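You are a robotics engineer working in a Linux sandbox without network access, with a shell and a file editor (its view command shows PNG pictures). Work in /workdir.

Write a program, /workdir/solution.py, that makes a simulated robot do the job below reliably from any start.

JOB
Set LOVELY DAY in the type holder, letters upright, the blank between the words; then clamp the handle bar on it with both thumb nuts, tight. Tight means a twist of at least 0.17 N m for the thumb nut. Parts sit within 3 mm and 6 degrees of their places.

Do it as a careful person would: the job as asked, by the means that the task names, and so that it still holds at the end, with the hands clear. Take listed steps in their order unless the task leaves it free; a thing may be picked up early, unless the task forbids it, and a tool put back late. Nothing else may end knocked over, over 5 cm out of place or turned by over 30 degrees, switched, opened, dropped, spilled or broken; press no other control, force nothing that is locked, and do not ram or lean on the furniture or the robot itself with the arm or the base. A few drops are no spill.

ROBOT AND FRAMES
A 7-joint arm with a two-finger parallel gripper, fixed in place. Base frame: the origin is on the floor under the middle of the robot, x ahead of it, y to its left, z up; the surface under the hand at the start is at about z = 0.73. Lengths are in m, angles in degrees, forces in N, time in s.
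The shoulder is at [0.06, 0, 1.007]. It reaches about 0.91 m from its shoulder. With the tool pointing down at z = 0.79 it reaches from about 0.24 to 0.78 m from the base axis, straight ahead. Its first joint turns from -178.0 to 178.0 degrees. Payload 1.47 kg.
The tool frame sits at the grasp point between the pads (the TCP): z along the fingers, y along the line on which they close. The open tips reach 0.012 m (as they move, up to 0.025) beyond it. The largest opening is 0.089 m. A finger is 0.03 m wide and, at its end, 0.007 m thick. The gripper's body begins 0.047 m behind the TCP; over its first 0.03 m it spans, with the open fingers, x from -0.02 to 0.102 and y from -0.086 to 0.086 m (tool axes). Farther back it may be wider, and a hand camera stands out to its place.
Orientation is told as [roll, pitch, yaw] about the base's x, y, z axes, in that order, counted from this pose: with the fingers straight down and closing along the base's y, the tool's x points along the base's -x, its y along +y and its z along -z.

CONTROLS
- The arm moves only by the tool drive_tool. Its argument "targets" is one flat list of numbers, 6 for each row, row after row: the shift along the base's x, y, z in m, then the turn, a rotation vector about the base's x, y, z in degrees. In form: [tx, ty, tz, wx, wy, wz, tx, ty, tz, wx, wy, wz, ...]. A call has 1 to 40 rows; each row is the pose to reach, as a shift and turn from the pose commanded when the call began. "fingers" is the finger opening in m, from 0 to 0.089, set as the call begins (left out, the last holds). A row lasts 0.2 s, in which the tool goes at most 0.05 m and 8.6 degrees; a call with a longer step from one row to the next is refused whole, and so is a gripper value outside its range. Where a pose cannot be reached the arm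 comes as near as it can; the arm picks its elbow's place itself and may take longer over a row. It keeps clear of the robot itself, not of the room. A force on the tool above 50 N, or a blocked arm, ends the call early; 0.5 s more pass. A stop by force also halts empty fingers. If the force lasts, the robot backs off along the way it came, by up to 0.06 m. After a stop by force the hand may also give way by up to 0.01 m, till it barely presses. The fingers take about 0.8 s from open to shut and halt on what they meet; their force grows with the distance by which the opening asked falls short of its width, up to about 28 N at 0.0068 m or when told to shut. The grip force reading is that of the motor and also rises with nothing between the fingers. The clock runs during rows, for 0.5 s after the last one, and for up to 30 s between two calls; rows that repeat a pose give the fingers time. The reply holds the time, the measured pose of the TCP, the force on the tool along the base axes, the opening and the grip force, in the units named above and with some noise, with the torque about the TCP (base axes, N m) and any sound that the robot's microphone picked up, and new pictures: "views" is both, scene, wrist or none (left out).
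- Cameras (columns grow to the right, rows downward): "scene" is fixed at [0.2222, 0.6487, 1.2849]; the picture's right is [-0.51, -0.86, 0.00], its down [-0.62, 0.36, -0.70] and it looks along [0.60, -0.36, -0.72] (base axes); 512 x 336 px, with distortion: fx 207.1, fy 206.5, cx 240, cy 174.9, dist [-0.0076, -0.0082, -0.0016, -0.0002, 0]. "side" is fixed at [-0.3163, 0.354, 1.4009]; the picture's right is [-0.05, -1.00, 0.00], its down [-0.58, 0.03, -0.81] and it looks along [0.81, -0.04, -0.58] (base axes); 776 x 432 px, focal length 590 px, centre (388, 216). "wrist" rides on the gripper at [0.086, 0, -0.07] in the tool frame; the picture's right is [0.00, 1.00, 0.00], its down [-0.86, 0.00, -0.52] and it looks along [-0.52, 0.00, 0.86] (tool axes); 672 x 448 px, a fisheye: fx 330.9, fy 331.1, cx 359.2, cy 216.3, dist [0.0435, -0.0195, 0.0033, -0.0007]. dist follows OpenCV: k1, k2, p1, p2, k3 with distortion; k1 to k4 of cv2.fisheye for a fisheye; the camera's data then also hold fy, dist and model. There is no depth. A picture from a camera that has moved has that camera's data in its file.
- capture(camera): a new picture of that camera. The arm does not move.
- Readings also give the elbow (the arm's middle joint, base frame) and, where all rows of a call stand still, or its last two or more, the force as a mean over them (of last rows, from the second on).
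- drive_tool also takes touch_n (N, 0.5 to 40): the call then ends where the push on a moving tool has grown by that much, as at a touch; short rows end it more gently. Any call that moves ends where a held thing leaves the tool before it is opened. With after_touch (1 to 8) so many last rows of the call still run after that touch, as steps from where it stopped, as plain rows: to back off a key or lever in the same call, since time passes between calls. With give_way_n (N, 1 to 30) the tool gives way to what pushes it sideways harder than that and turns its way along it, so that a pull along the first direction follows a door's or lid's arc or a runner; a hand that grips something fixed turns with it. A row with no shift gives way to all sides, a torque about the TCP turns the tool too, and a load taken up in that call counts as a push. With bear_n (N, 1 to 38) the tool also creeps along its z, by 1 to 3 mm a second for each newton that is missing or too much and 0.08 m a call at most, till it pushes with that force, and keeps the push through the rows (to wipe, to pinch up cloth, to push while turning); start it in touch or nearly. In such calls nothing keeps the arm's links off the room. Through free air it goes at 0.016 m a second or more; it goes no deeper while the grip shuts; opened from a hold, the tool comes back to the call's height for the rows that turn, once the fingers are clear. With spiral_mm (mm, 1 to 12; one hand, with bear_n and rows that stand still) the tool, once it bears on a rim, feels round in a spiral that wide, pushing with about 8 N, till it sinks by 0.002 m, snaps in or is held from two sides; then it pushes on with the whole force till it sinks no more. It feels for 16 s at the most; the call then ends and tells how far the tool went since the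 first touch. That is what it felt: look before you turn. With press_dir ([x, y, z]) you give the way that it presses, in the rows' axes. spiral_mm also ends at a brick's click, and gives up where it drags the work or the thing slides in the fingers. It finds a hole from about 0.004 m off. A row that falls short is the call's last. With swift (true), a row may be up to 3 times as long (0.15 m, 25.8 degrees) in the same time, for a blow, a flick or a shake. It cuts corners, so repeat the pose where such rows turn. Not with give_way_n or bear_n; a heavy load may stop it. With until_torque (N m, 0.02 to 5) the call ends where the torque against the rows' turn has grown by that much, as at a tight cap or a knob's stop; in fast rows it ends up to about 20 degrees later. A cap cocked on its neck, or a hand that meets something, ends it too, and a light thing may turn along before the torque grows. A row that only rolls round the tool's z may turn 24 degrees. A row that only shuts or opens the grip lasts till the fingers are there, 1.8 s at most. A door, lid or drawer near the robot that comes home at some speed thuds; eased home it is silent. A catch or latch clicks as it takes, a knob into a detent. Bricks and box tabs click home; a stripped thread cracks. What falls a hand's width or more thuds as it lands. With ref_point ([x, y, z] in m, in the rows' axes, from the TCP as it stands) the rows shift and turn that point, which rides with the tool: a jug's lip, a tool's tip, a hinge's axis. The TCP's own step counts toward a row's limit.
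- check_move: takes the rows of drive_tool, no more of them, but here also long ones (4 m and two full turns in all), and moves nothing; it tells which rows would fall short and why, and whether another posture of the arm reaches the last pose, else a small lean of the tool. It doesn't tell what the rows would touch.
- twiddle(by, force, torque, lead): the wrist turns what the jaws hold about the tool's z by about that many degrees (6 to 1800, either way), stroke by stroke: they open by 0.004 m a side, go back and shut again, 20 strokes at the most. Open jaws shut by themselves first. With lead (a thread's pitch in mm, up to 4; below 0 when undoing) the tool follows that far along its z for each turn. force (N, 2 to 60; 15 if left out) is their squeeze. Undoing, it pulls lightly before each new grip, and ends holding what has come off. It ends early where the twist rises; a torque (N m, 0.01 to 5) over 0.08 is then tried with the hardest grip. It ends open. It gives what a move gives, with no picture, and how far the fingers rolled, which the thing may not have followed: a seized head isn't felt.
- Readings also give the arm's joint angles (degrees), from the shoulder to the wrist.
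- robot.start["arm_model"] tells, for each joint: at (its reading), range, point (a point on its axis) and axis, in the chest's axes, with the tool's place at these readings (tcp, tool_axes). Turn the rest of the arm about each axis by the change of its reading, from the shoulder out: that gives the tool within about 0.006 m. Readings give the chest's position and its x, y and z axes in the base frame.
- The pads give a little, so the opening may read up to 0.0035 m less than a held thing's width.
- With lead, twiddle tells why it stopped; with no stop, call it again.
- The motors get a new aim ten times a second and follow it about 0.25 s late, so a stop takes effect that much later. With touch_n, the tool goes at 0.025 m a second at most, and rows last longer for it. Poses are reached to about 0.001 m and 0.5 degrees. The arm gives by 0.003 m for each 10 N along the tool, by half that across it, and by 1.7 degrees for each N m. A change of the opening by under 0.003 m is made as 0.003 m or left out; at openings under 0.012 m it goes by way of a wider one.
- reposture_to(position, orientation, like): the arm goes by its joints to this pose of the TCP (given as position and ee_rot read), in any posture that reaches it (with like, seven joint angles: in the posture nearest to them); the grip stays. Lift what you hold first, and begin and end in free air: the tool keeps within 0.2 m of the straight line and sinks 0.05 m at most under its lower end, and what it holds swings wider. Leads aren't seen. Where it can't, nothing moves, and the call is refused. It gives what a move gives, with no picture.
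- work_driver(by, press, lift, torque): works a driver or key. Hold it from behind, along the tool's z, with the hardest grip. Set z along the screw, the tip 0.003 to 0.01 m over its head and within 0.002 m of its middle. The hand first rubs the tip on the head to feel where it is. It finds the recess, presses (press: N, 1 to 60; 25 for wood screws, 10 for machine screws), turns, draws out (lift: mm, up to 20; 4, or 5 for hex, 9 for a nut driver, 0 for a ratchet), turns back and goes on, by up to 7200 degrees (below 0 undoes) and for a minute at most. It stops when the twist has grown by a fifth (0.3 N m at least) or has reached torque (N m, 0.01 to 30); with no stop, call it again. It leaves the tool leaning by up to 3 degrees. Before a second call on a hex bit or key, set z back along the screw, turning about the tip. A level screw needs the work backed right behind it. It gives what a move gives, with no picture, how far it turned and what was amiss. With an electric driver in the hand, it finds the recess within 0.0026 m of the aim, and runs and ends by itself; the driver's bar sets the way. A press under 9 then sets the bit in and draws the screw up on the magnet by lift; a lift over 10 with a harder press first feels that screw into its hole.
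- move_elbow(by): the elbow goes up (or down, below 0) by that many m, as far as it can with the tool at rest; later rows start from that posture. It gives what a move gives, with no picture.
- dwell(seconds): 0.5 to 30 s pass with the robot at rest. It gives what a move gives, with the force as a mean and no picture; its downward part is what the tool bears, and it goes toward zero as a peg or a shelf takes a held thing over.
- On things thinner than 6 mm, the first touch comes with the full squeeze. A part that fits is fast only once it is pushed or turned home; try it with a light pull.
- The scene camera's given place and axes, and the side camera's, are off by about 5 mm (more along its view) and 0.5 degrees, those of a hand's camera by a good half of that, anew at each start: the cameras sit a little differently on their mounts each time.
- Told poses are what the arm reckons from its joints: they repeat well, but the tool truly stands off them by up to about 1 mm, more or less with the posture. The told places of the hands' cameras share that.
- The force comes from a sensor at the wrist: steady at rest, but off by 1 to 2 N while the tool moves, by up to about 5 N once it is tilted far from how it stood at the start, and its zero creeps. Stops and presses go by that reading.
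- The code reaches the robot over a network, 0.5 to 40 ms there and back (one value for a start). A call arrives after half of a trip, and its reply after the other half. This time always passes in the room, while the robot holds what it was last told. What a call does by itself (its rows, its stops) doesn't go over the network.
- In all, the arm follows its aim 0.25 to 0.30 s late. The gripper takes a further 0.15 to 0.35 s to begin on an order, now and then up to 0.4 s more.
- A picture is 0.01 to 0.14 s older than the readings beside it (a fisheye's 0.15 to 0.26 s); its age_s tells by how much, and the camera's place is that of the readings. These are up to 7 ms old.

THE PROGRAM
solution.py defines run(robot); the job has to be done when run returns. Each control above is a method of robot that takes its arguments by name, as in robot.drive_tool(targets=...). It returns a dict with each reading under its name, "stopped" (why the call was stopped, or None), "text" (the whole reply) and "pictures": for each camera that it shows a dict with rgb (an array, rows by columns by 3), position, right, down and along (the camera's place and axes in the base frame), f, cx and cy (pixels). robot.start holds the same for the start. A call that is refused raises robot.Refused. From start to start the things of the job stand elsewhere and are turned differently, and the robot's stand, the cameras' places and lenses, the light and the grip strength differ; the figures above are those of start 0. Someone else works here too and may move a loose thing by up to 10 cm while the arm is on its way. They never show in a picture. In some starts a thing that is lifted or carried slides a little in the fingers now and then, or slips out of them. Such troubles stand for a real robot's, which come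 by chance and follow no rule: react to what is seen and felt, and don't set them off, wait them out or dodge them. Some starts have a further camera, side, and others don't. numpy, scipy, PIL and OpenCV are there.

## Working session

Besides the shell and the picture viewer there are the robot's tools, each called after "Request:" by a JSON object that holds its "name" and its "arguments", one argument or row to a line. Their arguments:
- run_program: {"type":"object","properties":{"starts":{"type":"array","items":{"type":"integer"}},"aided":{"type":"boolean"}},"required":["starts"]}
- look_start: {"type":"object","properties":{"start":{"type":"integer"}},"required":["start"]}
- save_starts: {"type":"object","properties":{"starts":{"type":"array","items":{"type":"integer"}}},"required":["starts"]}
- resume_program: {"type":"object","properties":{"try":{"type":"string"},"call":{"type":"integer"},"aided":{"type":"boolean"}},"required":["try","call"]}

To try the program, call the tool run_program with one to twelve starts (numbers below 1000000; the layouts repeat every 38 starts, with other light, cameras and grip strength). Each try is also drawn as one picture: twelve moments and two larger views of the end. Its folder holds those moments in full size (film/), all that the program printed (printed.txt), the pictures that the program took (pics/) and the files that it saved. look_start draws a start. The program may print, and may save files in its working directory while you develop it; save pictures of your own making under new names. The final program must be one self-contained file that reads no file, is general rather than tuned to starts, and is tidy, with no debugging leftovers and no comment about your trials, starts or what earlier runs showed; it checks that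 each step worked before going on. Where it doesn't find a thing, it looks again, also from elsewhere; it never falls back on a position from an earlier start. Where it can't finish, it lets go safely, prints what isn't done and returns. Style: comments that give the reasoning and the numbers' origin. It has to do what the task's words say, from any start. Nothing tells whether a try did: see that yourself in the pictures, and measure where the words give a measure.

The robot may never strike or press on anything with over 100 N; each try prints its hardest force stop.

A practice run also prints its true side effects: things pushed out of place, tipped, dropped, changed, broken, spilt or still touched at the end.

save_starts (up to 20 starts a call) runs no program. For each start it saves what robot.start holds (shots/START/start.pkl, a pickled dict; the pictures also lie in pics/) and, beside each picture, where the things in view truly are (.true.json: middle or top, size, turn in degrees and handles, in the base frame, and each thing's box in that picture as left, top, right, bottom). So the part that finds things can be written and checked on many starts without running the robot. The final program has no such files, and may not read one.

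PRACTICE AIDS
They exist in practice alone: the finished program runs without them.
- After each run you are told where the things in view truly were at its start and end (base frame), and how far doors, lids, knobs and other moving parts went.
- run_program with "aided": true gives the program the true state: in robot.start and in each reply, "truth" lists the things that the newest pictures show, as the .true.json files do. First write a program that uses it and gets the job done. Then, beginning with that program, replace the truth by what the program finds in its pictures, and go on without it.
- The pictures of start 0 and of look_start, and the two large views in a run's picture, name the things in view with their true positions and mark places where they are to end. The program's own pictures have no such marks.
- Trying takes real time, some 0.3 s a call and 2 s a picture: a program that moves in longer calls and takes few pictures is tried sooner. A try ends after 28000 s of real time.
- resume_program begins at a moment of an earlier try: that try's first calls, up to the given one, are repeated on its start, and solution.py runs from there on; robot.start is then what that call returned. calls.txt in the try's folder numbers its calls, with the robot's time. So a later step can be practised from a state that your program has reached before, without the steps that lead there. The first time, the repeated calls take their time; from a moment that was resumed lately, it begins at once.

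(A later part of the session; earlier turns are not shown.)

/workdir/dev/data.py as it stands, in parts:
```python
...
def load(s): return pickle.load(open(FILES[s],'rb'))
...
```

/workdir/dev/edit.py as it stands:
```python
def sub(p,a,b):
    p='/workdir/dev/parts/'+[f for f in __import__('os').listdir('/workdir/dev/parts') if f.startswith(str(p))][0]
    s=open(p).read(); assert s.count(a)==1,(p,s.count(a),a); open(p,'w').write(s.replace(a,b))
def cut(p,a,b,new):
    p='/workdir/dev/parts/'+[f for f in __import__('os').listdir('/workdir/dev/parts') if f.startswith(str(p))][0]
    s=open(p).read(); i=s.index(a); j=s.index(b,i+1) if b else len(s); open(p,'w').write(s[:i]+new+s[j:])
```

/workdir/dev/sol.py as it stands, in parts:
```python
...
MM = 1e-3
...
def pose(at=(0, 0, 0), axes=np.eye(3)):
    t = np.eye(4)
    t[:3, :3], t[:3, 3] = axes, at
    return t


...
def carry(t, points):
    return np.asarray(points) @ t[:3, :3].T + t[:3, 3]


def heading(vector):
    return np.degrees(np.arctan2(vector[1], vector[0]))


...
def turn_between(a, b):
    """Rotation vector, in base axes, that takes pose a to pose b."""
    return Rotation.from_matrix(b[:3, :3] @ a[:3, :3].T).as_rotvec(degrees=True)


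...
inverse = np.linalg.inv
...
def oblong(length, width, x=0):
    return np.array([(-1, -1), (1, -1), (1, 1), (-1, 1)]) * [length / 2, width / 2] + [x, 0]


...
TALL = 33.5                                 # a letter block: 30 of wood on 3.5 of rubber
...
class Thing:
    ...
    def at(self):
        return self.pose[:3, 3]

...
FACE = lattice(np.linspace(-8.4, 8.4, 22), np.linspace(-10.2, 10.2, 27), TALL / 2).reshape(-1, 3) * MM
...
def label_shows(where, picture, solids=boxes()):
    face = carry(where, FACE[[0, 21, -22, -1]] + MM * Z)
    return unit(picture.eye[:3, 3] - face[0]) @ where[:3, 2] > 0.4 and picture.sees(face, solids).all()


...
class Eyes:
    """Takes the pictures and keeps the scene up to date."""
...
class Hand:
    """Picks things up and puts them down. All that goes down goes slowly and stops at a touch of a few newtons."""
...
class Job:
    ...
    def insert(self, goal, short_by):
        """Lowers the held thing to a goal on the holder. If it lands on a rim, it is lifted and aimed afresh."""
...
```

View /tmp/a.png

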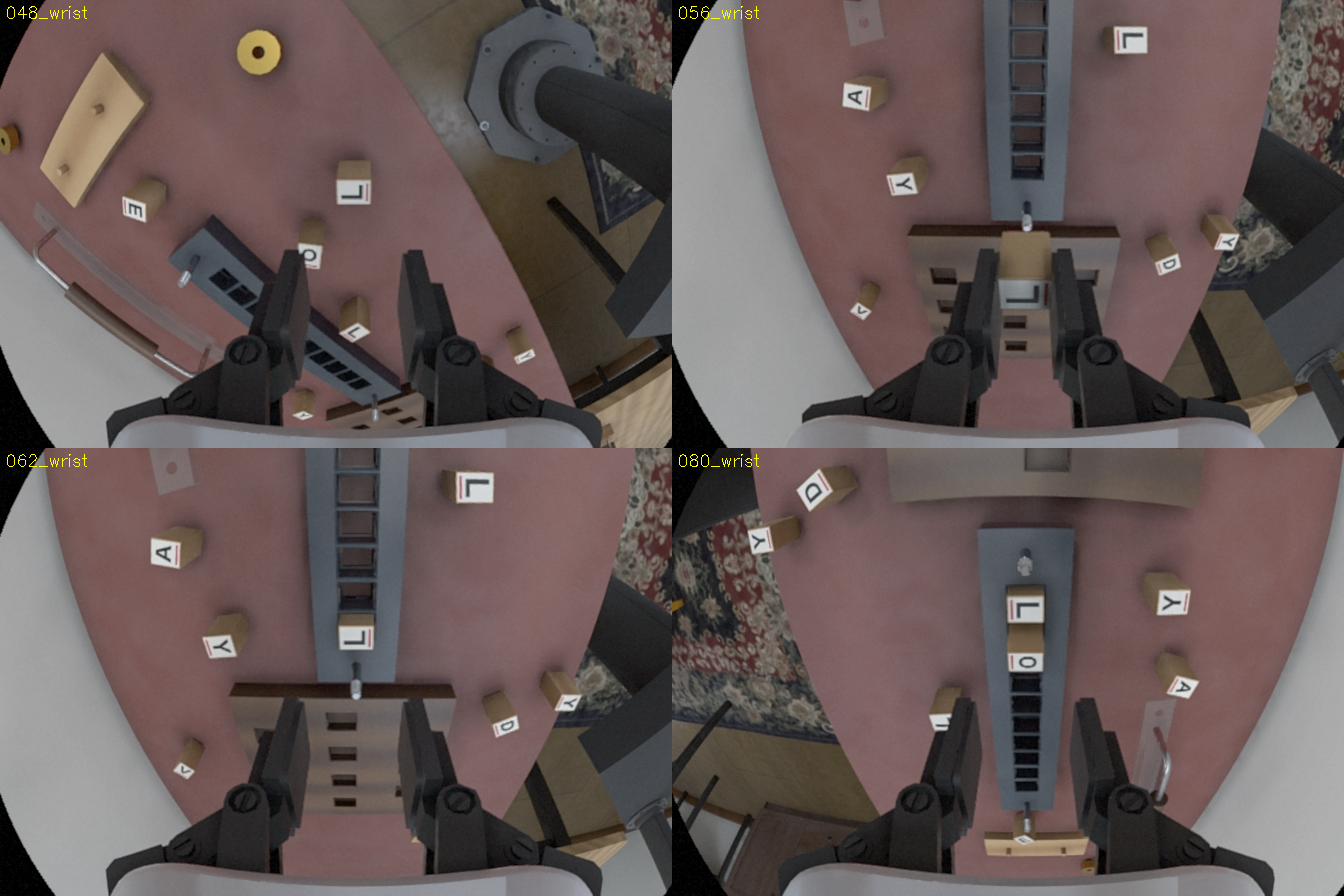

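```bash
cd /workdir; cat dev/data.py; f=$(ls shots/33/pics/*wrist.true.json shots/33/*/*wrist*.true.json 2>/dev/null | head -1); ls shots/33 shots/33/pics; python -c "
import json,glob
d=json.load(open(glob.glob('/workdir/shots/33/pics/*scene*.true.json')[0]))
for t in (d if isinstance(d,list) else d.get('things',d)): print(t)
" | cut -c1-330; cat runs/021_start39/pics/056_wrist.json; cat dev/build.sh
```

```text
import pickle,glob,json,sys
sys.path.insert(0,'/workdir/dev')
import numpy as np
FILES={}
for f in sorted(glob.glob('/workdir/runs/0[12]*_start*/survey.pkl')):
    s=int(f.split('start')[1].split('/')[0]); FILES[s]=f
def load(s): return pickle.load(open(FILES[s],'rb'))
def truth(s): return [t for t in json.load(open("/workdir/shots/%d/all.json"%(s%38))) if t["name"] in ("type holder","letter block","blank block","handle bar","thumb nut","type rest","nut block")]
shots/33:
all.json
pics
start.pkl

shots/33/pics:
000_scene.json
000_scene.png
000_scene.true.json
000_side.json
000_side.png
000_side.true.json
000_wrist.json
000_wrist.png
000_wrist.true.json
{'name': 'type holder', 'centre': [0.518, 0.352, 0.756], 'size': [0.264, 0.052, 0.052], 'yaw': -45.0, 'tilt': 0, 'foot_top_z': [0.73, 0.782], 'box': [86, 168, 135, 241]}
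{'name': 'letter block', 'centre': [0.395, 0.306, 0.747], 'size': [0.016, 0.02, 0.034], 'yaw': 20.0, 'tilt': 0, 'foot_top_z': [0.73, 0.763], 'box': [144, 189, 153, 198]}
{'name': 'letter block', 'centre': [0.373, 0.353, 0.747], 'size': [0.016, 0.02, 0.034], 'yaw': 36.0, 'tilt': 0, 'foot_top_z': [0.73, 0.763], 'box': [145, 204, 155, 214]}
{'name': 'letter block', 'centre': [0.199, 0.582, 0.747], 'size': [0.016, 0.02, 0.034], 'yaw': -99.0, 'tilt': 0, 'foot_top_z': [0.73, 0.763], 'box': [179, 293, 190, 302]}
{'name': 'blank block', 'centre': [0.289, 0.681, 0.745], 'size': [0.016, 0.02, 0.03], 'yaw': 125.0, 'tilt': 0, 'foot_top_z': [0.73, 0.76], 'box': [135, 327, 149, 339]}
{'name': 'letter block', 'centre': [0.41, 0.451, 0.747], 'size': [0.016, 0.02, 0.034], 'yaw': -50.0, 'tilt': 46, 'foot_top_z': [0.728, 0.767], 'box': [124, 231, 134, 244]}
{'name': 'letter block', 'centre': [0.55, 0.552, 0.747], 'size': [0.016, 0.02, 0.034], 'yaw': -66.0, 'tilt': 0, 'foot_top_z': [0.73, 0.763], 'box': [64, 260, 78, 268]}
{'name': 'letter block', 'centre': [0.537, 0.241, 0.747], 'size': [0.016, 0.02, 0.034], 'yaw': -104.0, 'tilt': 0, 'foot_top_z': [0.73, 0.763], 'box': [110, 167, 121, 176]}
{'name': 'letter block', 'centre': [0.245, 0.398, 0.747], 'size': [0.016, 0.02, 0.034], 'yaw': 170.0, 'tilt': 0, 'foot_top_z': [0.73, 0.763], 'box': [181, 224, 190, 233]}
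{'name': 'letter block', 'centre': [0.277, 0.366, 0.747], 'size': [0.016, 0.02, 0.034], 'yaw': 60.0, 'tilt': 0, 'foot_top_z': [0.73, 0.763], 'box': [173, 212, 183, 222]}
{'name': 'letter block', 'centre': [0.401, 0.393, 0.747], 'size': [0.016, 0.02, 0.034], 'yaw': -47.0, 'tilt': 0, 'foot_top_z': [0.73, 0.763], 'box': [132, 215, 144, 225]}
{'name': 'handle bar', 'centre': [0.607, 0.434, 0.757], 'size': [0.264, 0.026, 0.055], 'yaw': -45.0, 'tilt': 0, 'foot_top_z': [0.73, 0.785], 'box': [56, 190, 94, 261]}
{'name': 'thumb nut', 'centre': [0.561, 0.201, 0.738], 'size': [0.025, 0.025, 0.017], 'yaw': 153.0, 'tilt': 0, 'foot_top_z': [0.73, 0.747], 'box': [110, 158, 118, 165]}
{'name': 'thumb nut', 'centre': [0.631, 0.505, 0.738], 'size': [0.025, 0.025, 0.017], 'yaw': -44.0, 'tilt': 0, 'foot_top_z': [0.73, 0.747], 'box': [51, 239, 61, 248]}
{'name': 'nut block', 'centre': [0.674, 0.196, 0.741], 'size': [0.05, 0.13, 0.022], 'yaw': -45.0, 'tilt': 0, 'foot_top_z': [0.73, 0.752], 'box': [66, 142, 106, 171]}
{"position": [0.5591, 0.225, 0.9527], "right": [-0.7024, -0.7118, -0.0009], "down": [-0.6083, 0.5996, 0.5201], "along": [-0.3696, 0.3659, -0.8541], "f": 330.9, "cx": 359.2, "cy": 216.3, "fy": 331.1, "dist": [0.0435, -0.0195, 0.0033, -0.0007], "model": "fisheye", "age_s": 0.177}#!/bin/sh
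cd /workdir/dev; cat parts/*.py > sol.py
```

```bash
cd /workdir; cat > dev/trace.py <<'EOF'
"""dev only: logs what the job does to trace.txt in the run's folder"""
import sys,pickle,time,os; sys.path.insert(0,'/workdir/dev')
import numpy as np
def install(sol,keep=False):
    from scipy.spatial.transform import Rotation
    S=sol
    np.set_printoptions(precision=1,suppress=True,linewidth=220,floatmode='fixed')
    G={}
    out=open('trace.txt','w')
    def clock(): return G['J'].arm.reply['clock']
    def say(*a): print('%5.0f'%clock(),*a,file=out,flush=True)
    def nm(t): return t.letter or {'letter block':'?','blank block':'_'}.get(t.kind.name,t.kind.name.split()[-1])
    def tilt(t): return np.degrees(np.arccos(np.clip(-t[2,2],-1,1)))
    def err(thing,where):
        tr=G['J'].arm.reply.get('truth')
        if not tr: return ''
        c=[t for t in tr if t['name']==thing.kind.name and 'centre' in t]
        if not c: return ''
        z={'type holder':.026,'handle bar':.0273}.get(thing.kind.name,0)
        p=S.carry(where,(0,0,z))
        t=min(c,key=lambda t:np.linalg.norm(np.array(t['centre'])-p))
        dy=(S.heading(where[:3,0])-t.get('yaw',0)+90)%180-90
        return 'ERR %s yaw %.0f tilt %s/%.0f'%((p-t['centre'])*1e3,dy if thing.kind is not S.NUT else 0,t.get('tilt'),np.degrees(np.arccos(np.clip(where[2,2],-1,1))))
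    def wrapm(cls,name,after=None,before=None):
        if not hasattr(cls,name): return
        f=getattr(cls,name)
        def g(self,*a,**k):
            c=before(self,*a,**k) if before else None
            r=f(self,*a,**k)
            if after: after(self,r,c,*a,**k)
            return r
        setattr(cls,name,g)
    wrapm(S.Job,'__init__',lambda s,r,c,*a:G.update(J=s))
    last={}
    _climb=S.climb
    def climb2(*a,**k):
        r=_climb(*a,**k); last['r']=r; return r
    S.climb=climb2
    _refit=S.Eyes.refit
    count=[0]
    def refit(self,thing,pictures,spread,axes=np.eye(3),*a,**k):
        w0=thing.pose.copy()
        try: return _refit(self,thing,pictures,spread,axes,*a,**k)
        finally:
            w,m=last['r']; held=thing not in self.scene.things
            say('   %s %s m %.2f d %s r %s'%('inhand' if held else 'refit',nm(thing),m,(w[:3,3]-w0[:3,3])@axes*1e3,S.turn_between(w0,w)@axes),err(thing,w0 if held else w))
            if keep and (held or thing.kind is not S.HOLDER):
                count[0]+=1
                pickle.dump(dict(reply=self.arm.reply,at=self.arm.at,askew=self.askew,kind=thing.kind.name,letter=thing.letter,pose=w0,fit=w,held=held,
                    load=self.arm.load,things=[(t.kind.name,t.pose,t.letter) for t in self.scene.things]),open('fit%03d.pkl'%count[0],'wb'))
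    S.Eyes.refit=refit
    wrapm(S.Hand,'pick',lambda s,r,c,t,g:say('   width %.1f'%(s.arm.width*1e3)),lambda s,t,g:say('PICK',nm(t),t.at*1e3,'tilt %.0f'%tilt(t.pose@S.inverse(g.grip)),'grip',g.grip[:3,3]*1e3,'w %.0f'%(g.width*1e3)))
    wrapm(S.Hand,'lower',lambda s,r,c,t,*a,**k:say('   lower short %.1f xy %s tilt %.0f'%(r*1e3,(s.arm.at[:2,3]-t[:2,3])*1e3,tilt(t)),s.arm.force,(s.arm.reply['stopped'] or '')[:40]))
    wrapm(S.Hand,'park',None,lambda s,g:say('PARK',g[:3,3]*1e3))
    wrapm(S.Job,'insert',None,lambda s,g,*b:say('INSERT',b))
    wrapm(S.Job,'nut_height',lambda s,r,c,*a:say('   height %.1f'%(r*1e3)))
    _ft=S.find_things
    def ft(scene,pictures):
        r=_ft(scene,pictures); say('SURVEY',len(pictures),' '.join(nm(t)+('' if t.upright else '~') for t in r))
        return r
    S.find_things=ft
    _tw=S.Job.twist
    def tw(self,*a):
        r=_tw(self,*a); last.setdefault('tw',[]).append('%.2f'%r); return r
    S.Job.twist=tw
    wrapm(S.Job,'turn_nut',lambda s,r,c,*a,**k:say('TURNED',a,k,r,'\n        twists',' '.join(last.pop('tw',[]))))
    wrapm(S.Planner,'stroke',lambda s,r,c,*a:say('   stroke tilt %.0f half %.0f'%(tilt(r[0]),r[1])))
    wrapm(S.Hand,'let_go',None,lambda s:say('LET GO',s.arm.width,s.arm.reply['stopped'],'|',sys.exc_info()[1]))
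    return say
EOF
cat > solution.py <<'EOF'
import sys; sys.path.insert(0,'/workdir/dev')
import importlib.util as u
sp=u.spec_from_file_location('devtrace','/workdir/dev/trace.py'); m=u.module_from_spec(sp); sp.loader.exec_module(m)
import sol
m.install(sol,keep=True)
sol.MISHAPS=2
_r=sol.Hand.regard
def regard(self,p):
    g,l=self.grasp,self.arm.load
    try: _r(self,p)
    except sol.Trouble: pass
    self.grasp,self.arm.load=g,l
    return False
sol.Hand.regard=regard
run=sol.run
EOF
cd dev; python - <<'EOF'
from edit import *
sub(55,"face = carry(where, FACE[[0, 21, -22, -1]] + MM * Z)","face = carry(where, np.c_[oblong(13, 17), np.full(4, TALL / 2 + 1)] * MM)")
EOF
sh build.sh
```

```text
(no output)
```

Request:
{"name": "run_program", "arguments": {
  "starts": [39,41,44],
  "aided": true
}}

```text
start 39: the program ran to its end; ended at 423 s after 230 calls; force stops 0; side effects: none; picture: runs/022_start39/film.png
truly, at the start (base frame, m): type holder middle [0.562, 0.221, 0.756], turned -45.0 degrees; letter block middle [0.613, 0.321, 0.747], turned -59.0 degrees; letter block middle [0.347, 0.208, 0.747], turned 132.0 degrees; letter block middle [0.685, 0.094, 0.747], turned 80.0 degrees; blank block middle [0.266, 0.415, 0.745], turned 35.0 degrees; letter block middle [0.519, 0.183, 0.747], turned 141.0 degrees; letter block middle [0.366, 0.258, 0.747], turned 161.0 degrees; letter block middle [0.56, 0.111, 0.747], turned -180.0 degrees; letter block middle [0.554, 0.348, 0.747], turned 139.0 degrees; letter block middle [0.513, 0.491, 0.747], turned -179.0 degrees; letter block middle [0.538, 0.06, 0.747], turned -81.0 degrees; handle bar middle [0.74, 0.215, 0.757], turned 141.0 degrees; thumb nut middle [0.853, 0.058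, 0.738], turned -133.0 degrees; thumb nut middle [0.602, -0.009, 0.738], turned 162.0 degrees; type rest middle [0.408, 0.391, 0.739], turned -45.0 degrees
truly, at the end (base frame, m): type holder middle [0.562, 0.221, 0.756], turned -45.0 degrees; letter block middle [0.612, 0.171, 0.748], turned -45.0 degrees; letter block middle [0.47, 0.193, 0.738], turned -138.0 degrees; letter block middle [0.541, 0.243, 0.748], turned -45.0 degrees; blank block middle [0.583, 0.2, 0.749], turned -45.0 degrees; letter block middle [0.555, 0.228, 0.748], turned -45.0 degrees; letter block middle [0.597, 0.186, 0.748], turned -45.0 degrees; letter block middle [0.513, 0.27, 0.748], turned -45.0 degrees; letter block middle [0.569, 0.214, 0.748], turned -45.0 degrees; letter block middle [0.527, 0.256, 0.748], turned -45.0 degrees; letter block middle [0.499, 0.285, 0.748], turned -45.0 degrees; handle bar middle [0.74, 0.215, 0.757], turned 141.0 degrees; thumb nut middle [0.853, 0.058, 0.738], turned -133.0 degrees; thumb nut middle [0.602, -0.009, 0.738], turned 162.0 degrees; type rest middle [0.408, 0.391, 0.739], turned -45.0 degrees; nut block middle [0.744, 0.055, 0.741], turned -45.0 degrees
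Looking again: the letter block is not in the fingers.
Looking again: the arm was held up on its way.
Not done: setting the type, laying the handle bar on it, starting the thumb nuts, tightening them.

start 41: the program ran to its end; ended at 331 s after 183 calls; force stops 0; side effects: none; picture: runs/022_start41/film.png
truly, at the start (base frame, m): type holder middle [0.418, -0.138, 0.756], turned 129.0 degrees; letter block middle [0.298, 0.15, 0.747], turned 90.0 degrees; letter block middle [0.537, 0.019, 0.747], turned 3.0 degrees; letter block middle [0.347, 0.104, 0.747], turned -103.0 degrees; blank block middle [0.605, 0.212, 0.745], turned -35.0 degrees; letter block middle [0.569, -0.018, 0.747], turned -103.0 degrees; letter block middle [0.612, 0.009, 0.747], turned -15.0 degrees; letter block middle [0.359, 0.054, 0.747], turned 116.0 degrees; letter block middle [0.402, 0.027, 0.747], turned -65.0 degrees; letter block middle [0.633, 0.289, 0.747], turned -16.0 degrees; letter block middle [0.534, 0.311, 0.747], turned -172.0 degrees; handle bar middle [0.624, -0.194, 0.757], turned -94.0 degrees; thumb nut middle [0.54, -0.29, 0.738], turned -38.0 degrees; thumb nut middle [0.456, -0.43, 0.738], turned 159.0 degrees; nut block middle [0.465, -0.337, 0.741], turned -90.0 degrees; light switch rocker middle [0.686, -0.55, 1.143], turned to 7.0 degrees (shut -7.0, open 7.0)
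truly, at the end (base frame, m): type holder middle [0.418, -0.138, 0.756], turned 129.0 degrees; letter block middle [0.298, 0.15, 0.747], turned 90.0 degrees; letter block middle [0.537, 0.019, 0.747], turned 3.0 degrees; letter block middle [0.399, -0.115, 0.748], turned -50.0 degrees; blank block middle [0.605, 0.212, 0.745], turned -35.0 degrees; letter block middle [0.411, -0.13, 0.748], turned -51.0 degrees; letter block middle [0.612, 0.009, 0.747], turned -15.0 degrees; letter block middle [0.374, -0.084, 0.748], turned -51.0 degrees; letter block middle [0.403, 0.027, 0.747], turned -65.0 degrees; letter block middle [0.386, -0.099, 0.748], turned -51.0 degrees; letter block middle [0.361, -0.068, 0.748], turned -50.0 degrees; handle bar middle [0.624, -0.194, 0.757], turned -94.0 degrees; thumb nut middle [0.54, -0.29, 0.738], turned -38.0 degrees; thumb nut middle [0.456, -0.43, 0.738], turned 159.0 degrees; type rest middle [0.465, 0.138, 0.739], turned -90.0 degrees; nut block middle [0.465, -0.337, 0.741], turned -90.0 degrees
truly, parts that move: light switch rocker turns from -7 (shut) to 7 (open) degrees: 7 at the start, 7 to 7 on the way, 7 at the end
Looking again: the letter block has not settled in its place.
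Looking again: the letter block does not go into its place.
Not done: setting the type, laying the handle bar on it, starting the thumb nuts, tightening them.

start 44: the program ran to its end; ended at 342 s after 185 calls; force stops 0; side effects: none; picture: runs/022_start44/film.png
truly, at the start (base frame, m): type holder middle [0.513, 0.209, 0.756], turned -46.0 degrees; letter block middle [0.156, 0.392, 0.747], turned -173.0 degrees; letter block middle [0.443, 0.182, 0.747], turned -106.0 degrees; letter block middle [0.475, 0.332, 0.747], turned -52.0 degrees; blank block middle [0.385, 0.341, 0.745], turned -149.0 degrees; letter block middle [0.226, 0.255, 0.747], turned -140.0 degrees; letter block middle [0.624, 0.187, 0.747], turned -158.0 degrees; letter block middle [0.464, 0.05, 0.747], turned 48.0 degrees; letter block middle [0.35, 0.214, 0.747], turned 161.0 degrees; letter block middle [0.5, 0.447, 0.747], turned 164.0 degrees; letter block middle [0.096, 0.398, 0.747], turned -95.0 degrees; handle bar middle [0.544, 0.334, 0.757], turned -42.0 degrees; thumb nut middle [0.614, 0.376, 0.738], turned 157.0 degrees; thumb nut middle [0.513, 0.092, 0.738], turned 122.0 degrees; nut block middle [0.638, 0.09, 0.741], turned -45.0 degrees
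truly, at the end (base frame, m): type holder middle [0.514, 0.21, 0.756], turned -46.0 degrees; letter block middle [0.156, 0.392, 0.747], turned -173.0 degrees; letter block middle [0.443, 0.182, 0.747], turned -106.0 degrees; letter block middle [0.494, 0.231, 0.748], turned -46.0 degrees; blank block middle [0.535, 0.189, 0.749], turned -46.0 degrees; letter block middle [0.508, 0.217, 0.748], turned -46.0 degrees; letter block middle [0.624, 0.187, 0.747], turned -158.0 degrees; letter block middle [0.466, 0.26, 0.748], turned -46.0 degrees; letter block middle [0.522, 0.203, 0.748], turned -46.0 degrees; letter block middle [0.48, 0.246, 0.748], turned -45.0 degrees; letter block middle [0.452, 0.275, 0.748], turned -46.0 degrees; handle bar middle [0.544, 0.334, 0.757], turned -42.0 degrees; thumb nut middle [0.614, 0.376, 0.738], turned 157.0 degrees; thumb nut middle [0.513, 0.092, 0.738], turned 122.0 degrees; nut block middle [0.638, 0.09, 0.741], turned -45.0 degrees; type rest middle [0.302, 0.426, 0.739], turned -45.0 degrees
Looking again: the blank block has not settled in its place.
Looking again: the blank block is not in the fingers.
Not done: setting the type, laying the handle bar on it, starting the thumb nuts, tightening them.
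```

```bash
cd /workdir; cut -c1-170 runs/022_start39/trace.txt
```

```text
   57 SURVEY 15 holder rest block bar L V L D Y E Y O A nut nut _
   57 PICK L [537.3  61.8 746.7] tilt 0 grip [ 0.0  0.0 30.8] w 20
   94    refit L m 0.99 d [ 0.6 -0.1  0.0] r [ 0.0  0.0 -0.0] ERR [-0.1  1.7 -0.3] yaw -0 tilt 0/0
   99    lower short -0.6 xy [-0.5 -0.3] tilt 0 [-0.3  0.0  0.0] 
  102    width 20.2
  102 INSERT (np.float64(0.015),)
  104    refit holder m 0.60 d [0.2 0.2 0.0] r [ 0.0  0.0 -0.2] ERR [-0.5  1.1  0.0] yaw 0 tilt 0/0
  104    inhand L m 0.70 d [-14.2   0.0  10.3] r [  0.0 -10.4  -0.0] ERR [-1.5  0.8  0.4] yaw 0 tilt 0/0
  110    lower short 15.5 xy [-0.4 -0.2] tilt 0 [ 0.2 -0.2  0.0] stopped in row 3: the force on the tool 
  113    refit holder m 0.59 d [ 0.3 -0.3  0.0] r [ 0.0  0.0 -0.1] ERR [-0.2  0.8  0.0] yaw -0 tilt 0/0
  113    refit L m 0.99 d [-0.0  0.3 -0.7] r [0.0 0.0 0.2] ERR [-0.8  0.8 -0.9] yaw 0 tilt 0/0
  113 PICK O [559.0 112.2 746.7] tilt 0 grip [ 0.0 -0.0 30.8] w 20
  118    refit O m 0.98 d [ 0.2 -0.6  0.0] r [0.0 0.0 0.2] ERR [-0.8  0.6 -0.3] yaw 0 tilt 0/0
  123    lower short -0.1 xy [ 0.0 -0.3] tilt 0 [ 0.0 -0.1  0.0] 
  126    width 20.2
  126 INSERT (np.float64(0.015),)
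  130    refit holder m 0.59 d [-0.2  0.3  0.0] r [ 0.0  0.0 -0.0] ERR [-0.4  1.1  0.0] yaw -0 tilt 0/0
  130    inhand O m 0.51 d [ 2.3 -0.0 -2.3] r [ 0.0  0.0 -0.0] ERR [-0.7  0.4  0.3] yaw -0 tilt 0/0
  135    lower short 15.6 xy [-0.2 -0.7] tilt 0 [ 0.2 -0.6 -0.1] stopped in row 3: the force on the tool 
  139    refit holder m 0.60 d [-0.0 -0.1  0.0] r [0.0 0.0 0.1] ERR [-0.4  1.0  0.0] yaw -0 tilt 0/0
  139    refit O m 0.98 d [-0.0 -0.1  0.1] r [0.0 0.0 0.2] ERR [-0.9  1.4 -0.2] yaw 0 tilt 0/0
  139 PICK V [511.7 493.0 746.7] tilt 12 grip [ 8.3  0.0 32.0] w 20
  143    refit V m 0.98 d [ 0.5 -0.3  0.0] r [ 0.0  0.0 -0.1] ERR [-0.8  1.7 -0.3] yaw -0 tilt 0/0
  148    lower short -0.5 xy [-0.6 -0.1] tilt 12 [ 0.3 -0.4  0.1] 
  151    width 20.2
  151 INSERT (np.float64(0.015),)
  157    refit holder m 0.58 d [ 0.0 -0.5  0.0] r [ 0.0  0.0 -0.1] ERR [-0.4  0.5  0.0] yaw -0 tilt 0/0
  157    inhand V m 0.75 d [-1.4  0.0  3.1] r [-0.0 -1.7 -0.0] ERR [-0.2 -0.6  2.5] yaw 0 tilt 0/0
  162    lower short 6.7 xy [ 0.1 -0.8] tilt 12 [ 0.8 -0.5 -0.7] stopped in row 3: the force on the tool 
  166    refit holder m 0.59 d [-0.0  0.0  0.0] r [ 0.0  0.0 -0.1] ERR [-0.4  0.5  0.0] yaw -0 tilt 0/0
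  166    refit V m 0.98 d [-0.3  0.1 -0.0] r [0.0 0.0 0.5] ERR [-1.0  1.0 -0.3] yaw 0 tilt 0/0
  166 PICK E [684.3  95.6 746.7] tilt 0 grip [ 0.0  0.0 30.8] w 20
  171    refit E m 0.97 d [ 0.5 -0.1  0.0] r [0.0 0.0 0.1] ERR [-0.3  1.5 -0.3] yaw 0 tilt 0/0
  176    lower short 0.0 xy [-0.2  0.4] tilt 0 [-0.1 -0.3 -0.2] 
  179 LET GO 0.0 stopped in row 6: the held thing left the tool; the commanded pose is now the measured one | the letter block is not in the fingers
  226 SURVEY 15 holder rest block bar L Y D E V Y L A O nut nut _
  226 PICK E [683.6  95.8 746.7] tilt 0 grip [-0.0 -0.0 30.8] w 20
  257    refit E m 0.96 d [-0.4 -0.4  0.0] r [ 0.0  0.0 -0.3] ERR [-0.7  1.4 -0.3] yaw 1 tilt 0/0
  260    lower short 0.1 xy [-0.5 -0.1] tilt 0 [-0.1 -0.4  0.2] 
  262    width 20.2
  262 INSERT (np.float64(0.015),)
  268    refit holder m 0.61 d [ 0.4 -0.3  0.0] r [ 0.0  0.0 -0.1] ERR [0.1 0.6 0.0] yaw 0 tilt 0/0
  268    inhand E m 0.45 d [ 5.8 -0.0 -4.8] r [-0.0  1.6 -0.0] ERR [-0.3 -0.6  0.3] yaw 0 tilt 0/0
  272    lower short 11.0 xy [ 0.0 -0.7] tilt 0 [ 0.2 -0.6  0.6] stopped in row 2: the force on the tool 
  275    refit holder m 0.61 d [-0.2  0.0  0.0] r [ 0.0  0.0 -0.0] ERR [-0.1  0.6  0.0] yaw -0 tilt 0/0
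  275    refit E m 0.98 d [-0.2  1.4  0.9] r [0.0 0.0 0.3] ERR [-0.5  1.2  0.7] yaw 0 tilt 0/0
  275 PICK L [518.0 183.8 746.7] tilt 0 grip [ 0.0 -0.0 30.8] w 20
  278    refit L m 0.99 d [0.2 0.1 0.0] r [ 0.0  0.0 -0.6] ERR [-0.8  0.9 -0.3] yaw -1 tilt 0/0
  281    lower short -0.1 xy [-0.1 -0.5] tilt 0 [-0.1 -0.4 -0.3] 
  284    width 20.2
  284 INSERT (np.float64(0.015),)
  289    refit holder m 0.57 d [-0.3 -0.3  0.0] r [0.0 0.0 0.0] ERR [-0.4  0.4  0.0] yaw 0 tilt 0/0
  289    inhand L m 0.67 d [-2.2 -0.0  2.2] r [-0.0 -0.9  0.0] ERR [-0.3  0.0  1.2] yaw -0 tilt 0/0
  293    lower short 11.5 xy [ 0.5 -0.2] tilt 0 [-0.4 -0.6  0.6] stopped in row 2: the force on the tool 
  297    refit holder m 0.59 d [0.2 0.1 0.0] r [ 0.0  0.0 -0.2] ERR [-0.3  0.4  0.0] yaw -0 tilt 0/0
  297    refit L m 0.98 d [-0.3  0.2  0.1] r [0.0 0.0 0.5] ERR [-0.6  0.7 -0.2] yaw 0 tilt 0/0
  297 PICK Y [553.4 349.6 746.7] tilt 0 grip [-0.0  0.0 30.8] w 20
  300    refit Y m 0.99 d [-0.2 -0.6  0.0] r [0.0 0.0 0.1] ERR [-0.9  1.0 -0.3] yaw 0 tilt 0/0
  303    lower short 0.6 xy [ 0.2 -0.0] tilt 0 [ 0.0 -0.2 -0.1] 
  306    width 20.2
  306 INSERT (np.float64(0.015),)
  311    refit holder m 0.62 d [-1.2  2.0  0.0] r [0.0 0.0 0.1] ERR [-1.5  2.4  0.0] yaw -0 tilt 0/0
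  311    inhand Y m 0.60 d [-0.3  0.0  0.6] r [-0.0 -2.5  0.0] ERR [0.5 0.4 0.1] yaw -0 tilt 0/0
  315    lower short 17.4 xy [ 0.5 -0.3] tilt 0 [-0.1 -0.5  0.9] stopped in row 2: the force on the tool 
  317    refit holder m 0.63 d [ 0.2 -0.4  0.0] r [ 0.0  0.0 -0.0] ERR [-1.3  2.1  0.0] yaw -0 tilt 0/0
  317    inhand Y m 0.52 d [ 4.6 -0.0 -4.2] r [-0.0  1.5  0.0] ERR [-0.8  0.1 -0.5] yaw -0 tilt 0/0
  321    lower short 17.3 xy [0.2 0.3] tilt 0 [ 0.1 -0.7  0.8] stopped in row 2: the force on the tool 
  323    refit holder m 0.63 d [0.2 0.3 0.0] r [0.0 0.0 0.3] ERR [-1.1  2.4  0.0] yaw 0 tilt 0/0
  323    inhand Y m 0.51 d [ 9.0 -0.0 -7.8] r [0.0 3.3 0.0] ERR [-0.5  0.0 -0.5] yaw 0 tilt 1/0
  327    lower short 15.2 xy [-0.1 -1.6] tilt 0 [ 1.5 -1.6 -0.6] stopped in row 2: the force on the tool 
  330    refit holder m 0.63 d [-0.5 -0.2  0.0] r [ 0.0  0.0 -0.3] ERR [-1.6  2.1  0.0] yaw -0 tilt 0/0
  330    refit Y m 0.98 d [ 1.0 -1.0  0.5] r [0.0 0.0 0.2] ERR [-0.5  1.1  0.3] yaw 0 tilt 0/0
  330 PICK _ [265.6 416.0 745.4] tilt 0 grip [ 0.0  0.0 32.5] w 20
  336    refit _ m 0.47 d [ 0.7 -0.8  0.0] r [-0.0  0.0 -1.1] ERR [0.2 0.2 0.4] yaw 0 tilt 0/0
  339    lower short -0.4 xy [ 0.6 -0.0] tilt 0 [ 0.2 -0.2  0.1] 
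  341    width 20.2
  341 INSERT (np.float64(0.015),)
  345    refit holder m 0.58 d [ 1.4 -1.5  0.0] r [0.0 0.0 0.2] ERR [-0.2  0.7  0.0] yaw 0 tilt 0/0
  345    inhand _ m 0.49 d [-3.0 -0.0  2.7] r [-0.0  0.1  0.0] ERR [ 0.4 -0.3  0.1] yaw 0 tilt 0/0
  349    lower short 11.5 xy [ 0.4 -0.6] tilt 0 [ 0.3 -0.8  0.7] stopped in row 2: the force on the tool 
  352    refit holder m 0.60 d [-0.1 -0.3  0.0] r [ 0.0  0.0 -0.2] ERR [-0.3  0.4  0.0] yaw -0 tilt 0/0
  352    refit _ m 0.73 d [-0.8  1.1  1.8] r [0.0 0.0 0.3] ERR [-1.9  1.3 -1.2] yaw 0 tilt 0/0
  352 PICK D [365.5 258.7 746.7] tilt 0 grip [ 0.0  0.0 30.8] w 20
  356    refit D m 0.98 d [ 0.1 -1.0  0.0] r [ 0.0  0.0 -0.0] ERR [-0.4 -0.3 -0.3] yaw 0 tilt 0/0
  359    lower short -0.1 xy [-0.3 -0.2] tilt 0 [-0.2 -0.2  0.1] 
  362    width 20.2
  362 INSERT (np.float64(0.015),)
  367    refit holder m 0.66 d [-0.7  2.0  0.0] r [0.0 0.0 0.1] ERR [-1.0  2.3  0.0] yaw -0 tilt 0/0
  367    inhand D m 0.42 d [ 7.7 -0.0 -6.0] r [-0.0  1.7  0.0] ERR [ 0.0 -0.0 -0.0] yaw -0 tilt 0/0
  370    lower short 17.3 xy [ 0.4 -0.3] tilt 0 [ 0.2 -0.6  0.4] stopped in row 2: the force on the tool 
  372    refit holder m 0.67 d [-0.2 -0.3  0.0] r [ 0.0  0.0 -0.0] ERR [-1.2  2.0  0.0] yaw -0 tilt 0/0
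  372    inhand D m 0.48 d [ 5.7 -0.0 -5.0] r [0.0 0.4 0.0] ERR [-0.7  0.5  0.3] yaw -0 tilt 0/0
  376    lower short 17.4 xy [0.2 0.3] tilt 0 [-0.3 -0.4  0.6] stopped in row 2: the force on the tool 
  378    refit holder m 0.66 d [ 0.2 -0.2  0.0] r [0.0 0.0 0.1] ERR [-1.0  1.8  0.0] yaw 0 tilt 0/0
  378    inhand D m 0.53 d [-0.6 -0.0  0.5] r [ 0.0 -0.6 -0.0] ERR [-0.4 -0.1 -0.3] yaw -0 tilt 0/0
  382    lower short 11.5 xy [ 0.1 -0.6] tilt 0 [-0.5 -0.3  1.5] stopped in row 2: the force on the tool 
  386    refit holder m 0.62 d [0.0 0.1 0.0] r [0.0 0.0 0.0] ERR [-1.0  1.9  0.0] yaw 0 tilt 0/0
  386    refit D m 0.98 d [ 0.4 -0.5  0.7] r [0.0 0.0 0.0] ERR [-0.2  1.0  0.5] yaw 0 tilt 0/0
  386 PICK A [612.5 321.9 746.7] tilt 0 grip [ 0.0  0.0 30.8] w 20
  392    refit A m 0.97 d [-0.4 -0.4  0.0] r [0.0 0.0 0.2] ERR [-0.9  0.5 -0.3] yaw -0 tilt 0/0
  395    lower short 0.1 xy [-0.1 -0.1] tilt 0 [-0.1 -0.2  0.3] 
  398    width 20.2
  398 INSERT (np.float64(0.015),)
  400    refit holder m 0.59 d [ 0.6 -1.1  0.0] r [ 0.0  0.0 -0.3] ERR [-0.4  0.8  0.0] yaw -0 tilt 0/0
  400    inhand A m 0.65 d [-1.5 -0.0  1.8] r [-0.0 -0.3  0.0] ERR [-1.1  1.3  0.5] yaw -0 tilt 1/0
  404    lower short 11.4 xy [0.0 0.0] tilt 0 [-0.7 -0.2  1.4] stopped in row 2: the force on the tool 
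  408    refit holder m 0.57 d [-0.2 -0.0  0.0] r [0.0 0.0 0.1] ERR [-0.6  0.8  0.0] yaw -0 tilt 0/0
  408    refit A m 0.97 d [ 0.3 -0.2 -0.1] r [0.0 0.0 0.1] ERR [-0.9  1.0 -0.4] yaw 0 tilt 0/0
  408 PICK Y [346.8 209.6 746.7] tilt 0 grip [-0.0 -0.0 30.8] w 20
  411    refit Y m 0.98 d [-0.3 -0.9  0.0] r [ 0.0  0.0 -0.3] ERR [-0.5  0.7 -0.3] yaw 0 tilt 0/0
  414    lower short 0.2 xy [-0.5 -0.0] tilt 0 [-0.2 -0.2  0.0] 
  417    width 20.2
  417 INSERT (np.float64(0.015),)
  420 LET GO 0.0 the held thing left the tool; the commanded pose is now the measured one | the arm was held up on its way
```

```bash
cd /workdir; grep -v "INSERT\|width" runs/022_start41/trace.txt | cut -c1-130 | sed -n 1,200p | tail -48; echo; grep -v "INSERT\|width" runs/022_start44/trace.txt | cut -c1-130 | tail -22
```

```text
  143    refit V m 0.97 d [0.6 0.2 0.0] r [ 0.0  0.0 -0.3] ERR [ 0.2 -1.1 -0.3] yaw -0 tilt 0/0
  146    lower short -0.7 xy [-0.1  0.5] tilt 12 [ 0.4  0.2 -0.1] 
  152    refit holder m 0.57 d [0.9 0.5 0.0] r [0.0 0.0 0.0] ERR [-1.0 -0.3  0.0] yaw -0 tilt 0/0
  152    inhand V m 0.78 d [-3.3  0.0  2.8] r [-0.0 -1.1  0.0] ERR [-0.3 -0.6 -0.3] yaw -1 tilt 0/0
  156    lower short 11.0 xy [-0.1  0.0] tilt 12 [ 0.3  0.0 -0.4] stopped in row 2: the force on the tool 
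  159    refit holder m 0.55 d [-0.2  0.3  0.0] r [ 0.0  0.0 -0.0] ERR [-1.2  0.0  0.0] yaw -0 tilt 0/0
  159    refit V m 0.97 d [ 0.3  0.1 -0.1] r [0.0 0.0 0.1] ERR [-0.1  0.2 -0.3] yaw -0 tilt 0/0
  159 PICK E [347.0 103.3 746.7] tilt 0 grip [-0.0  0.0 30.8] w 20
  163    refit E m 0.98 d [ 0.5 -0.2  0.0] r [ 0.0  0.0 -0.3] ERR [ 0.5 -0.9 -0.3] yaw 0 tilt 0/0
  166    lower short 0.2 xy [-0.0  0.2] tilt 0 [ 0.0 -0.1 -0.2] 
  172    refit holder m 0.60 d [ 0.5 -0.4  0.0] r [0.0 0.0 0.2] ERR [-0.7 -0.4  0.0] yaw -0 tilt 0/0
  172    inhand E m 0.54 d [-7.2 -0.0  4.3] r [ 0.0 -5.8  0.0] ERR [-1.2  0.5 -0.0] yaw -0 tilt 1/0
  176    lower short 15.8 xy [-0.7  0.4] tilt 0 [ 0.4  0.1 -0.4] stopped in row 2: the force on the tool 
  179    refit holder m 0.59 d [ 1.0 -1.3  0.0] r [ 0.0  0.0 -0.2] ERR [ 0.3 -1.7  0.0] yaw -0 tilt 0/0
  179    refit E m 0.97 d [-1.8  2.5  1.7] r [0.0 0.0 0.2] ERR [-1.3  1.3  1.4] yaw -0 tilt 0/0
  179 LET GO 0.036 None | the letter block has not settled in its place
  229 SURVEY 15 holder rest block bar Y V Y L L O D E A nut nut _
  229 PICK L [568.3 -18.4 746.7] tilt 0 grip [ 0.0  0.0 30.8] w 20
  258    refit L m 0.99 d [-0.7 -0.3  0.0] r [ 0.0  0.0 -0.2] ERR [-1.4 -0.7 -0.3] yaw -0 tilt 0/0
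  261    lower short 0.0 xy [-0.6 -0.2] tilt 0 [-0.1  0.0 -0.2] 
  266    refit holder m 0.57 d [-0.7 -0.4  0.0] r [ 0.0  0.0 -0.1] ERR [-1.4 -0.4  0.0] yaw -0 tilt 0/0
  266    inhand L m 0.41 d [-12.5  -0.0   5.4] r [ -0.0 -16.4  -0.0] ERR [-0.4 -1.2 -0.2] yaw -0 tilt 0/0
  270    lower short 11.3 xy [ 0.3 -0.4] tilt 0 [0.1 0.1 0.0] stopped in row 2: the force on the tool 
  273    refit holder m 0.57 d [-0.1 -0.1  0.0] r [ 0.0  0.0 -0.2] ERR [-1.5 -0.4  0.0] yaw -0 tilt 0/0
  273    refit L m 0.98 d [-0.4  0.1 -0.2] r [0.0 0.0 0.9] ERR [-1.2 -0.5 -0.5] yaw 1 tilt 0/0
  273 PICK Y [401.9  26.6 746.7] tilt 0 grip [-0.0  0.0 30.8] w 20
  279    refit Y m 0.98 d [-0.0 -0.0  0.0] r [ 0.0  0.0 -0.1] ERR [-0.1 -0.4 -0.3] yaw -1 tilt 0/0
  282    lower short -0.1 xy [0.3 0.0] tilt 0 [ 0.0  0.2 -0.4] 
  287    refit holder m 0.60 d [-0.4  1.8  0.0] r [0.0 0.0 0.2] ERR [-1.9  1.4  0.0] yaw -0 tilt 0/0
  287    inhand Y m 0.74 d [-7.2 -0.0  5.7] r [ 0.0 -3.9  0.0] ERR [-1.3 -0.1 -0.1] yaw -0 tilt 0/0
  291    lower short 17.5 xy [-0.2  0.1] tilt 0 [-0.1  0.0  0.2] stopped in row 2: the force on the tool 
  293    refit holder m 0.61 d [-0.2  0.6  0.0] r [0.0 0.0 0.2] ERR [-2.1  2.0  0.0] yaw -0 tilt 0/0
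  293    inhand Y m 0.67 d [-6.9 -0.0  7.4] r [0.0 1.1 0.0] ERR [-1.0 -0.4 -0.1] yaw -0 tilt 0/0
  296    lower short 17.0 xy [ 0.3 -0.5] tilt 0 [ 0.1 -0.4  0.1] stopped in row 2: the force on the tool 
  299    refit holder m 0.61 d [ 0.3 -0.5  0.0] r [ 0.0  0.0 -0.1] ERR [-1.8  1.4  0.0] yaw -0 tilt 0/0
  299    inhand Y m 0.70 d [-7.1  0.0  6.7] r [-0.0 -0.5 -0.0] ERR [-0.7 -0.1  0.3] yaw -1 tilt 0/0
  302    lower short 16.8 xy [-0.3  0.3] tilt 0 [ 0.2 -0.6  0.0] stopped in row 2: the force on the tool 
  304    refit holder m 0.61 d [ 0.3 -0.7  0.0] r [0.0 0.0 0.1] ERR [-1.5  0.8  0.0] yaw -0 tilt 0/0
  304    inhand Y m 0.70 d [-5.0 -0.0  4.6] r [-0.0  0.4  0.0] ERR [-1.2 -0.9  0.2] yaw -0 tilt 0/0
  308    lower short 17.2 xy [-0.1  0.0] tilt 0 [-0.2 -0.1  0.1] stopped in row 2: the force on the tool 
  310    refit holder m 0.61 d [-0.8  0.8  0.0] r [ 0.0  0.0 -0.0] ERR [-2.3  1.6  0.0] yaw -0 tilt 0/0
  310    inhand Y m 0.71 d [-6.0  0.0  5.0] r [ 0.0 -1.9  0.0] ERR [-1.3 -0.1 -0.0] yaw -1 tilt 1/0
  314    lower short 16.8 xy [ 0.2 -0.4] tilt 0 [ 0.2 -1.1  0.8] stopped in row 2: the force on the tool 
  316    refit holder m 0.61 d [ 0.2 -0.1  0.0] r [ 0.0  0.0 -0.1] ERR [-2.1  1.5  0.0] yaw -0 tilt 0/0
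  316    inhand Y m 0.70 d [-8.3  0.0  6.7] r [-0.0 -3.5  0.0] ERR [-1.1 -0.2 -0.3] yaw -1 tilt 0/0
  320    lower short 17.1 xy [-0.0 -0.1] tilt 0 [ 0.1 -0.8  0.0] stopped in row 2: the force on the tool 
  321 LET GO 0.0202 None | the letter block does not go into its place
  327    lower short -0.2 xy [ 0.2 -0.3] tilt 0 [-0.2  0.2  0.1] 

  207 PICK Y [349.0 214.8 746.7] tilt 0 grip [ 0.0  0.0 30.8] w 20
  213    refit Y m 0.98 d [ 0.3 -0.2  0.0] r [ 0.0  0.0 -0.0] ERR [-0.7  0.6 -0.3] yaw -0 tilt 0/0
  216    lower short -0.3 xy [-0.1 -0.1] tilt 0 [0.2 0.0 0.3] 
  224    refit holder m 0.62 d [ 0.3 -0.2  0.0] r [0.0 0.0 0.1] ERR [ 0.4 -0.1  0.0] yaw -1 tilt 0/0
  224    inhand Y m 0.71 d [-1.8 -0.0  1.3] r [-0.0 -2.6  0.0] ERR [ 0.6 -0.1  0.5] yaw 0 tilt 0/0
  228    lower short 12.2 xy [0.6 0.1] tilt 0 [ 0.1 -0.2  1.7] stopped in row 2: the force on the tool 
  231    refit holder m 0.61 d [-0.7  1.0  0.0] r [ 0.0  0.0 -0.0] ERR [-0.3  0.9  0.0] yaw -1 tilt 0/0
  231    refit Y m 0.98 d [ 0.7 -0.1  0.6] r [0.0 0.0 0.3] ERR [-0.7  0.5  0.3] yaw -0 tilt 0/0
  231 PICK _ [384.3 341.5 744.9] tilt 0 grip [ 0.0  0.0 32.5] w 20
  236    refit _ m 0.52 d [-0.2  0.2  0.0] r [ 0.0  0.0 -0.5] ERR [-0.9  0.7 -0.1] yaw -0 tilt 0/0
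  240    lower short -0.2 xy [-0.2 -0.7] tilt 0 [0.3 0.3 0.7] 
  247    refit holder m 0.62 d [-0.2  0.2  0.0] r [0.0 0.0 0.2] ERR [-0.4  1.1  0.0] yaw -1 tilt 0/0
  247    inhand _ m 0.57 d [ 0.7 -0.0 -0.6] r [-0.0  0.1  0.0] ERR [ 0.7 -0.5 -0.3] yaw 0 tilt 0/0
  250    lower short 12.2 xy [ 0.7 -1.0] tilt 0 [ 1.6 -1.2  1.9] stopped in row 2: the force on the tool 
  254    refit holder m 0.61 d [-0.6  0.2  0.0] r [ 0.0  0.0 -0.1] ERR [-1.0  1.3  0.0] yaw -1 tilt 0/0
  254    refit _ m 0.60 d [-2.9  3.3  7.3] r [0.0 0.0 1.4] ERR [-4.3  3.7  4.3] yaw 2 tilt 0/0
  254 LET GO 0.036 None | the blank block has not settled in its place
  303 SURVEY 15 holder rest block bar Y L O Y V A D E L nut nut _~
  303 PICK _ [529.9 190.0 764.3] tilt 25 grip [-5.3  0.0 30.0] w 20
  334    refit _ m 0.66 d [-2.8  3.7  0.0] r [0.0 0.0 1.9] ERR [-6.9  5.6 15.3] yaw 32 tilt 0/62
  337    lower short -0.1 xy [-0.2 -0.3] tilt 25 [0.1 0.0 0.4] 
  339 LET GO 0.0 None | the blank block is not in the fingers
```

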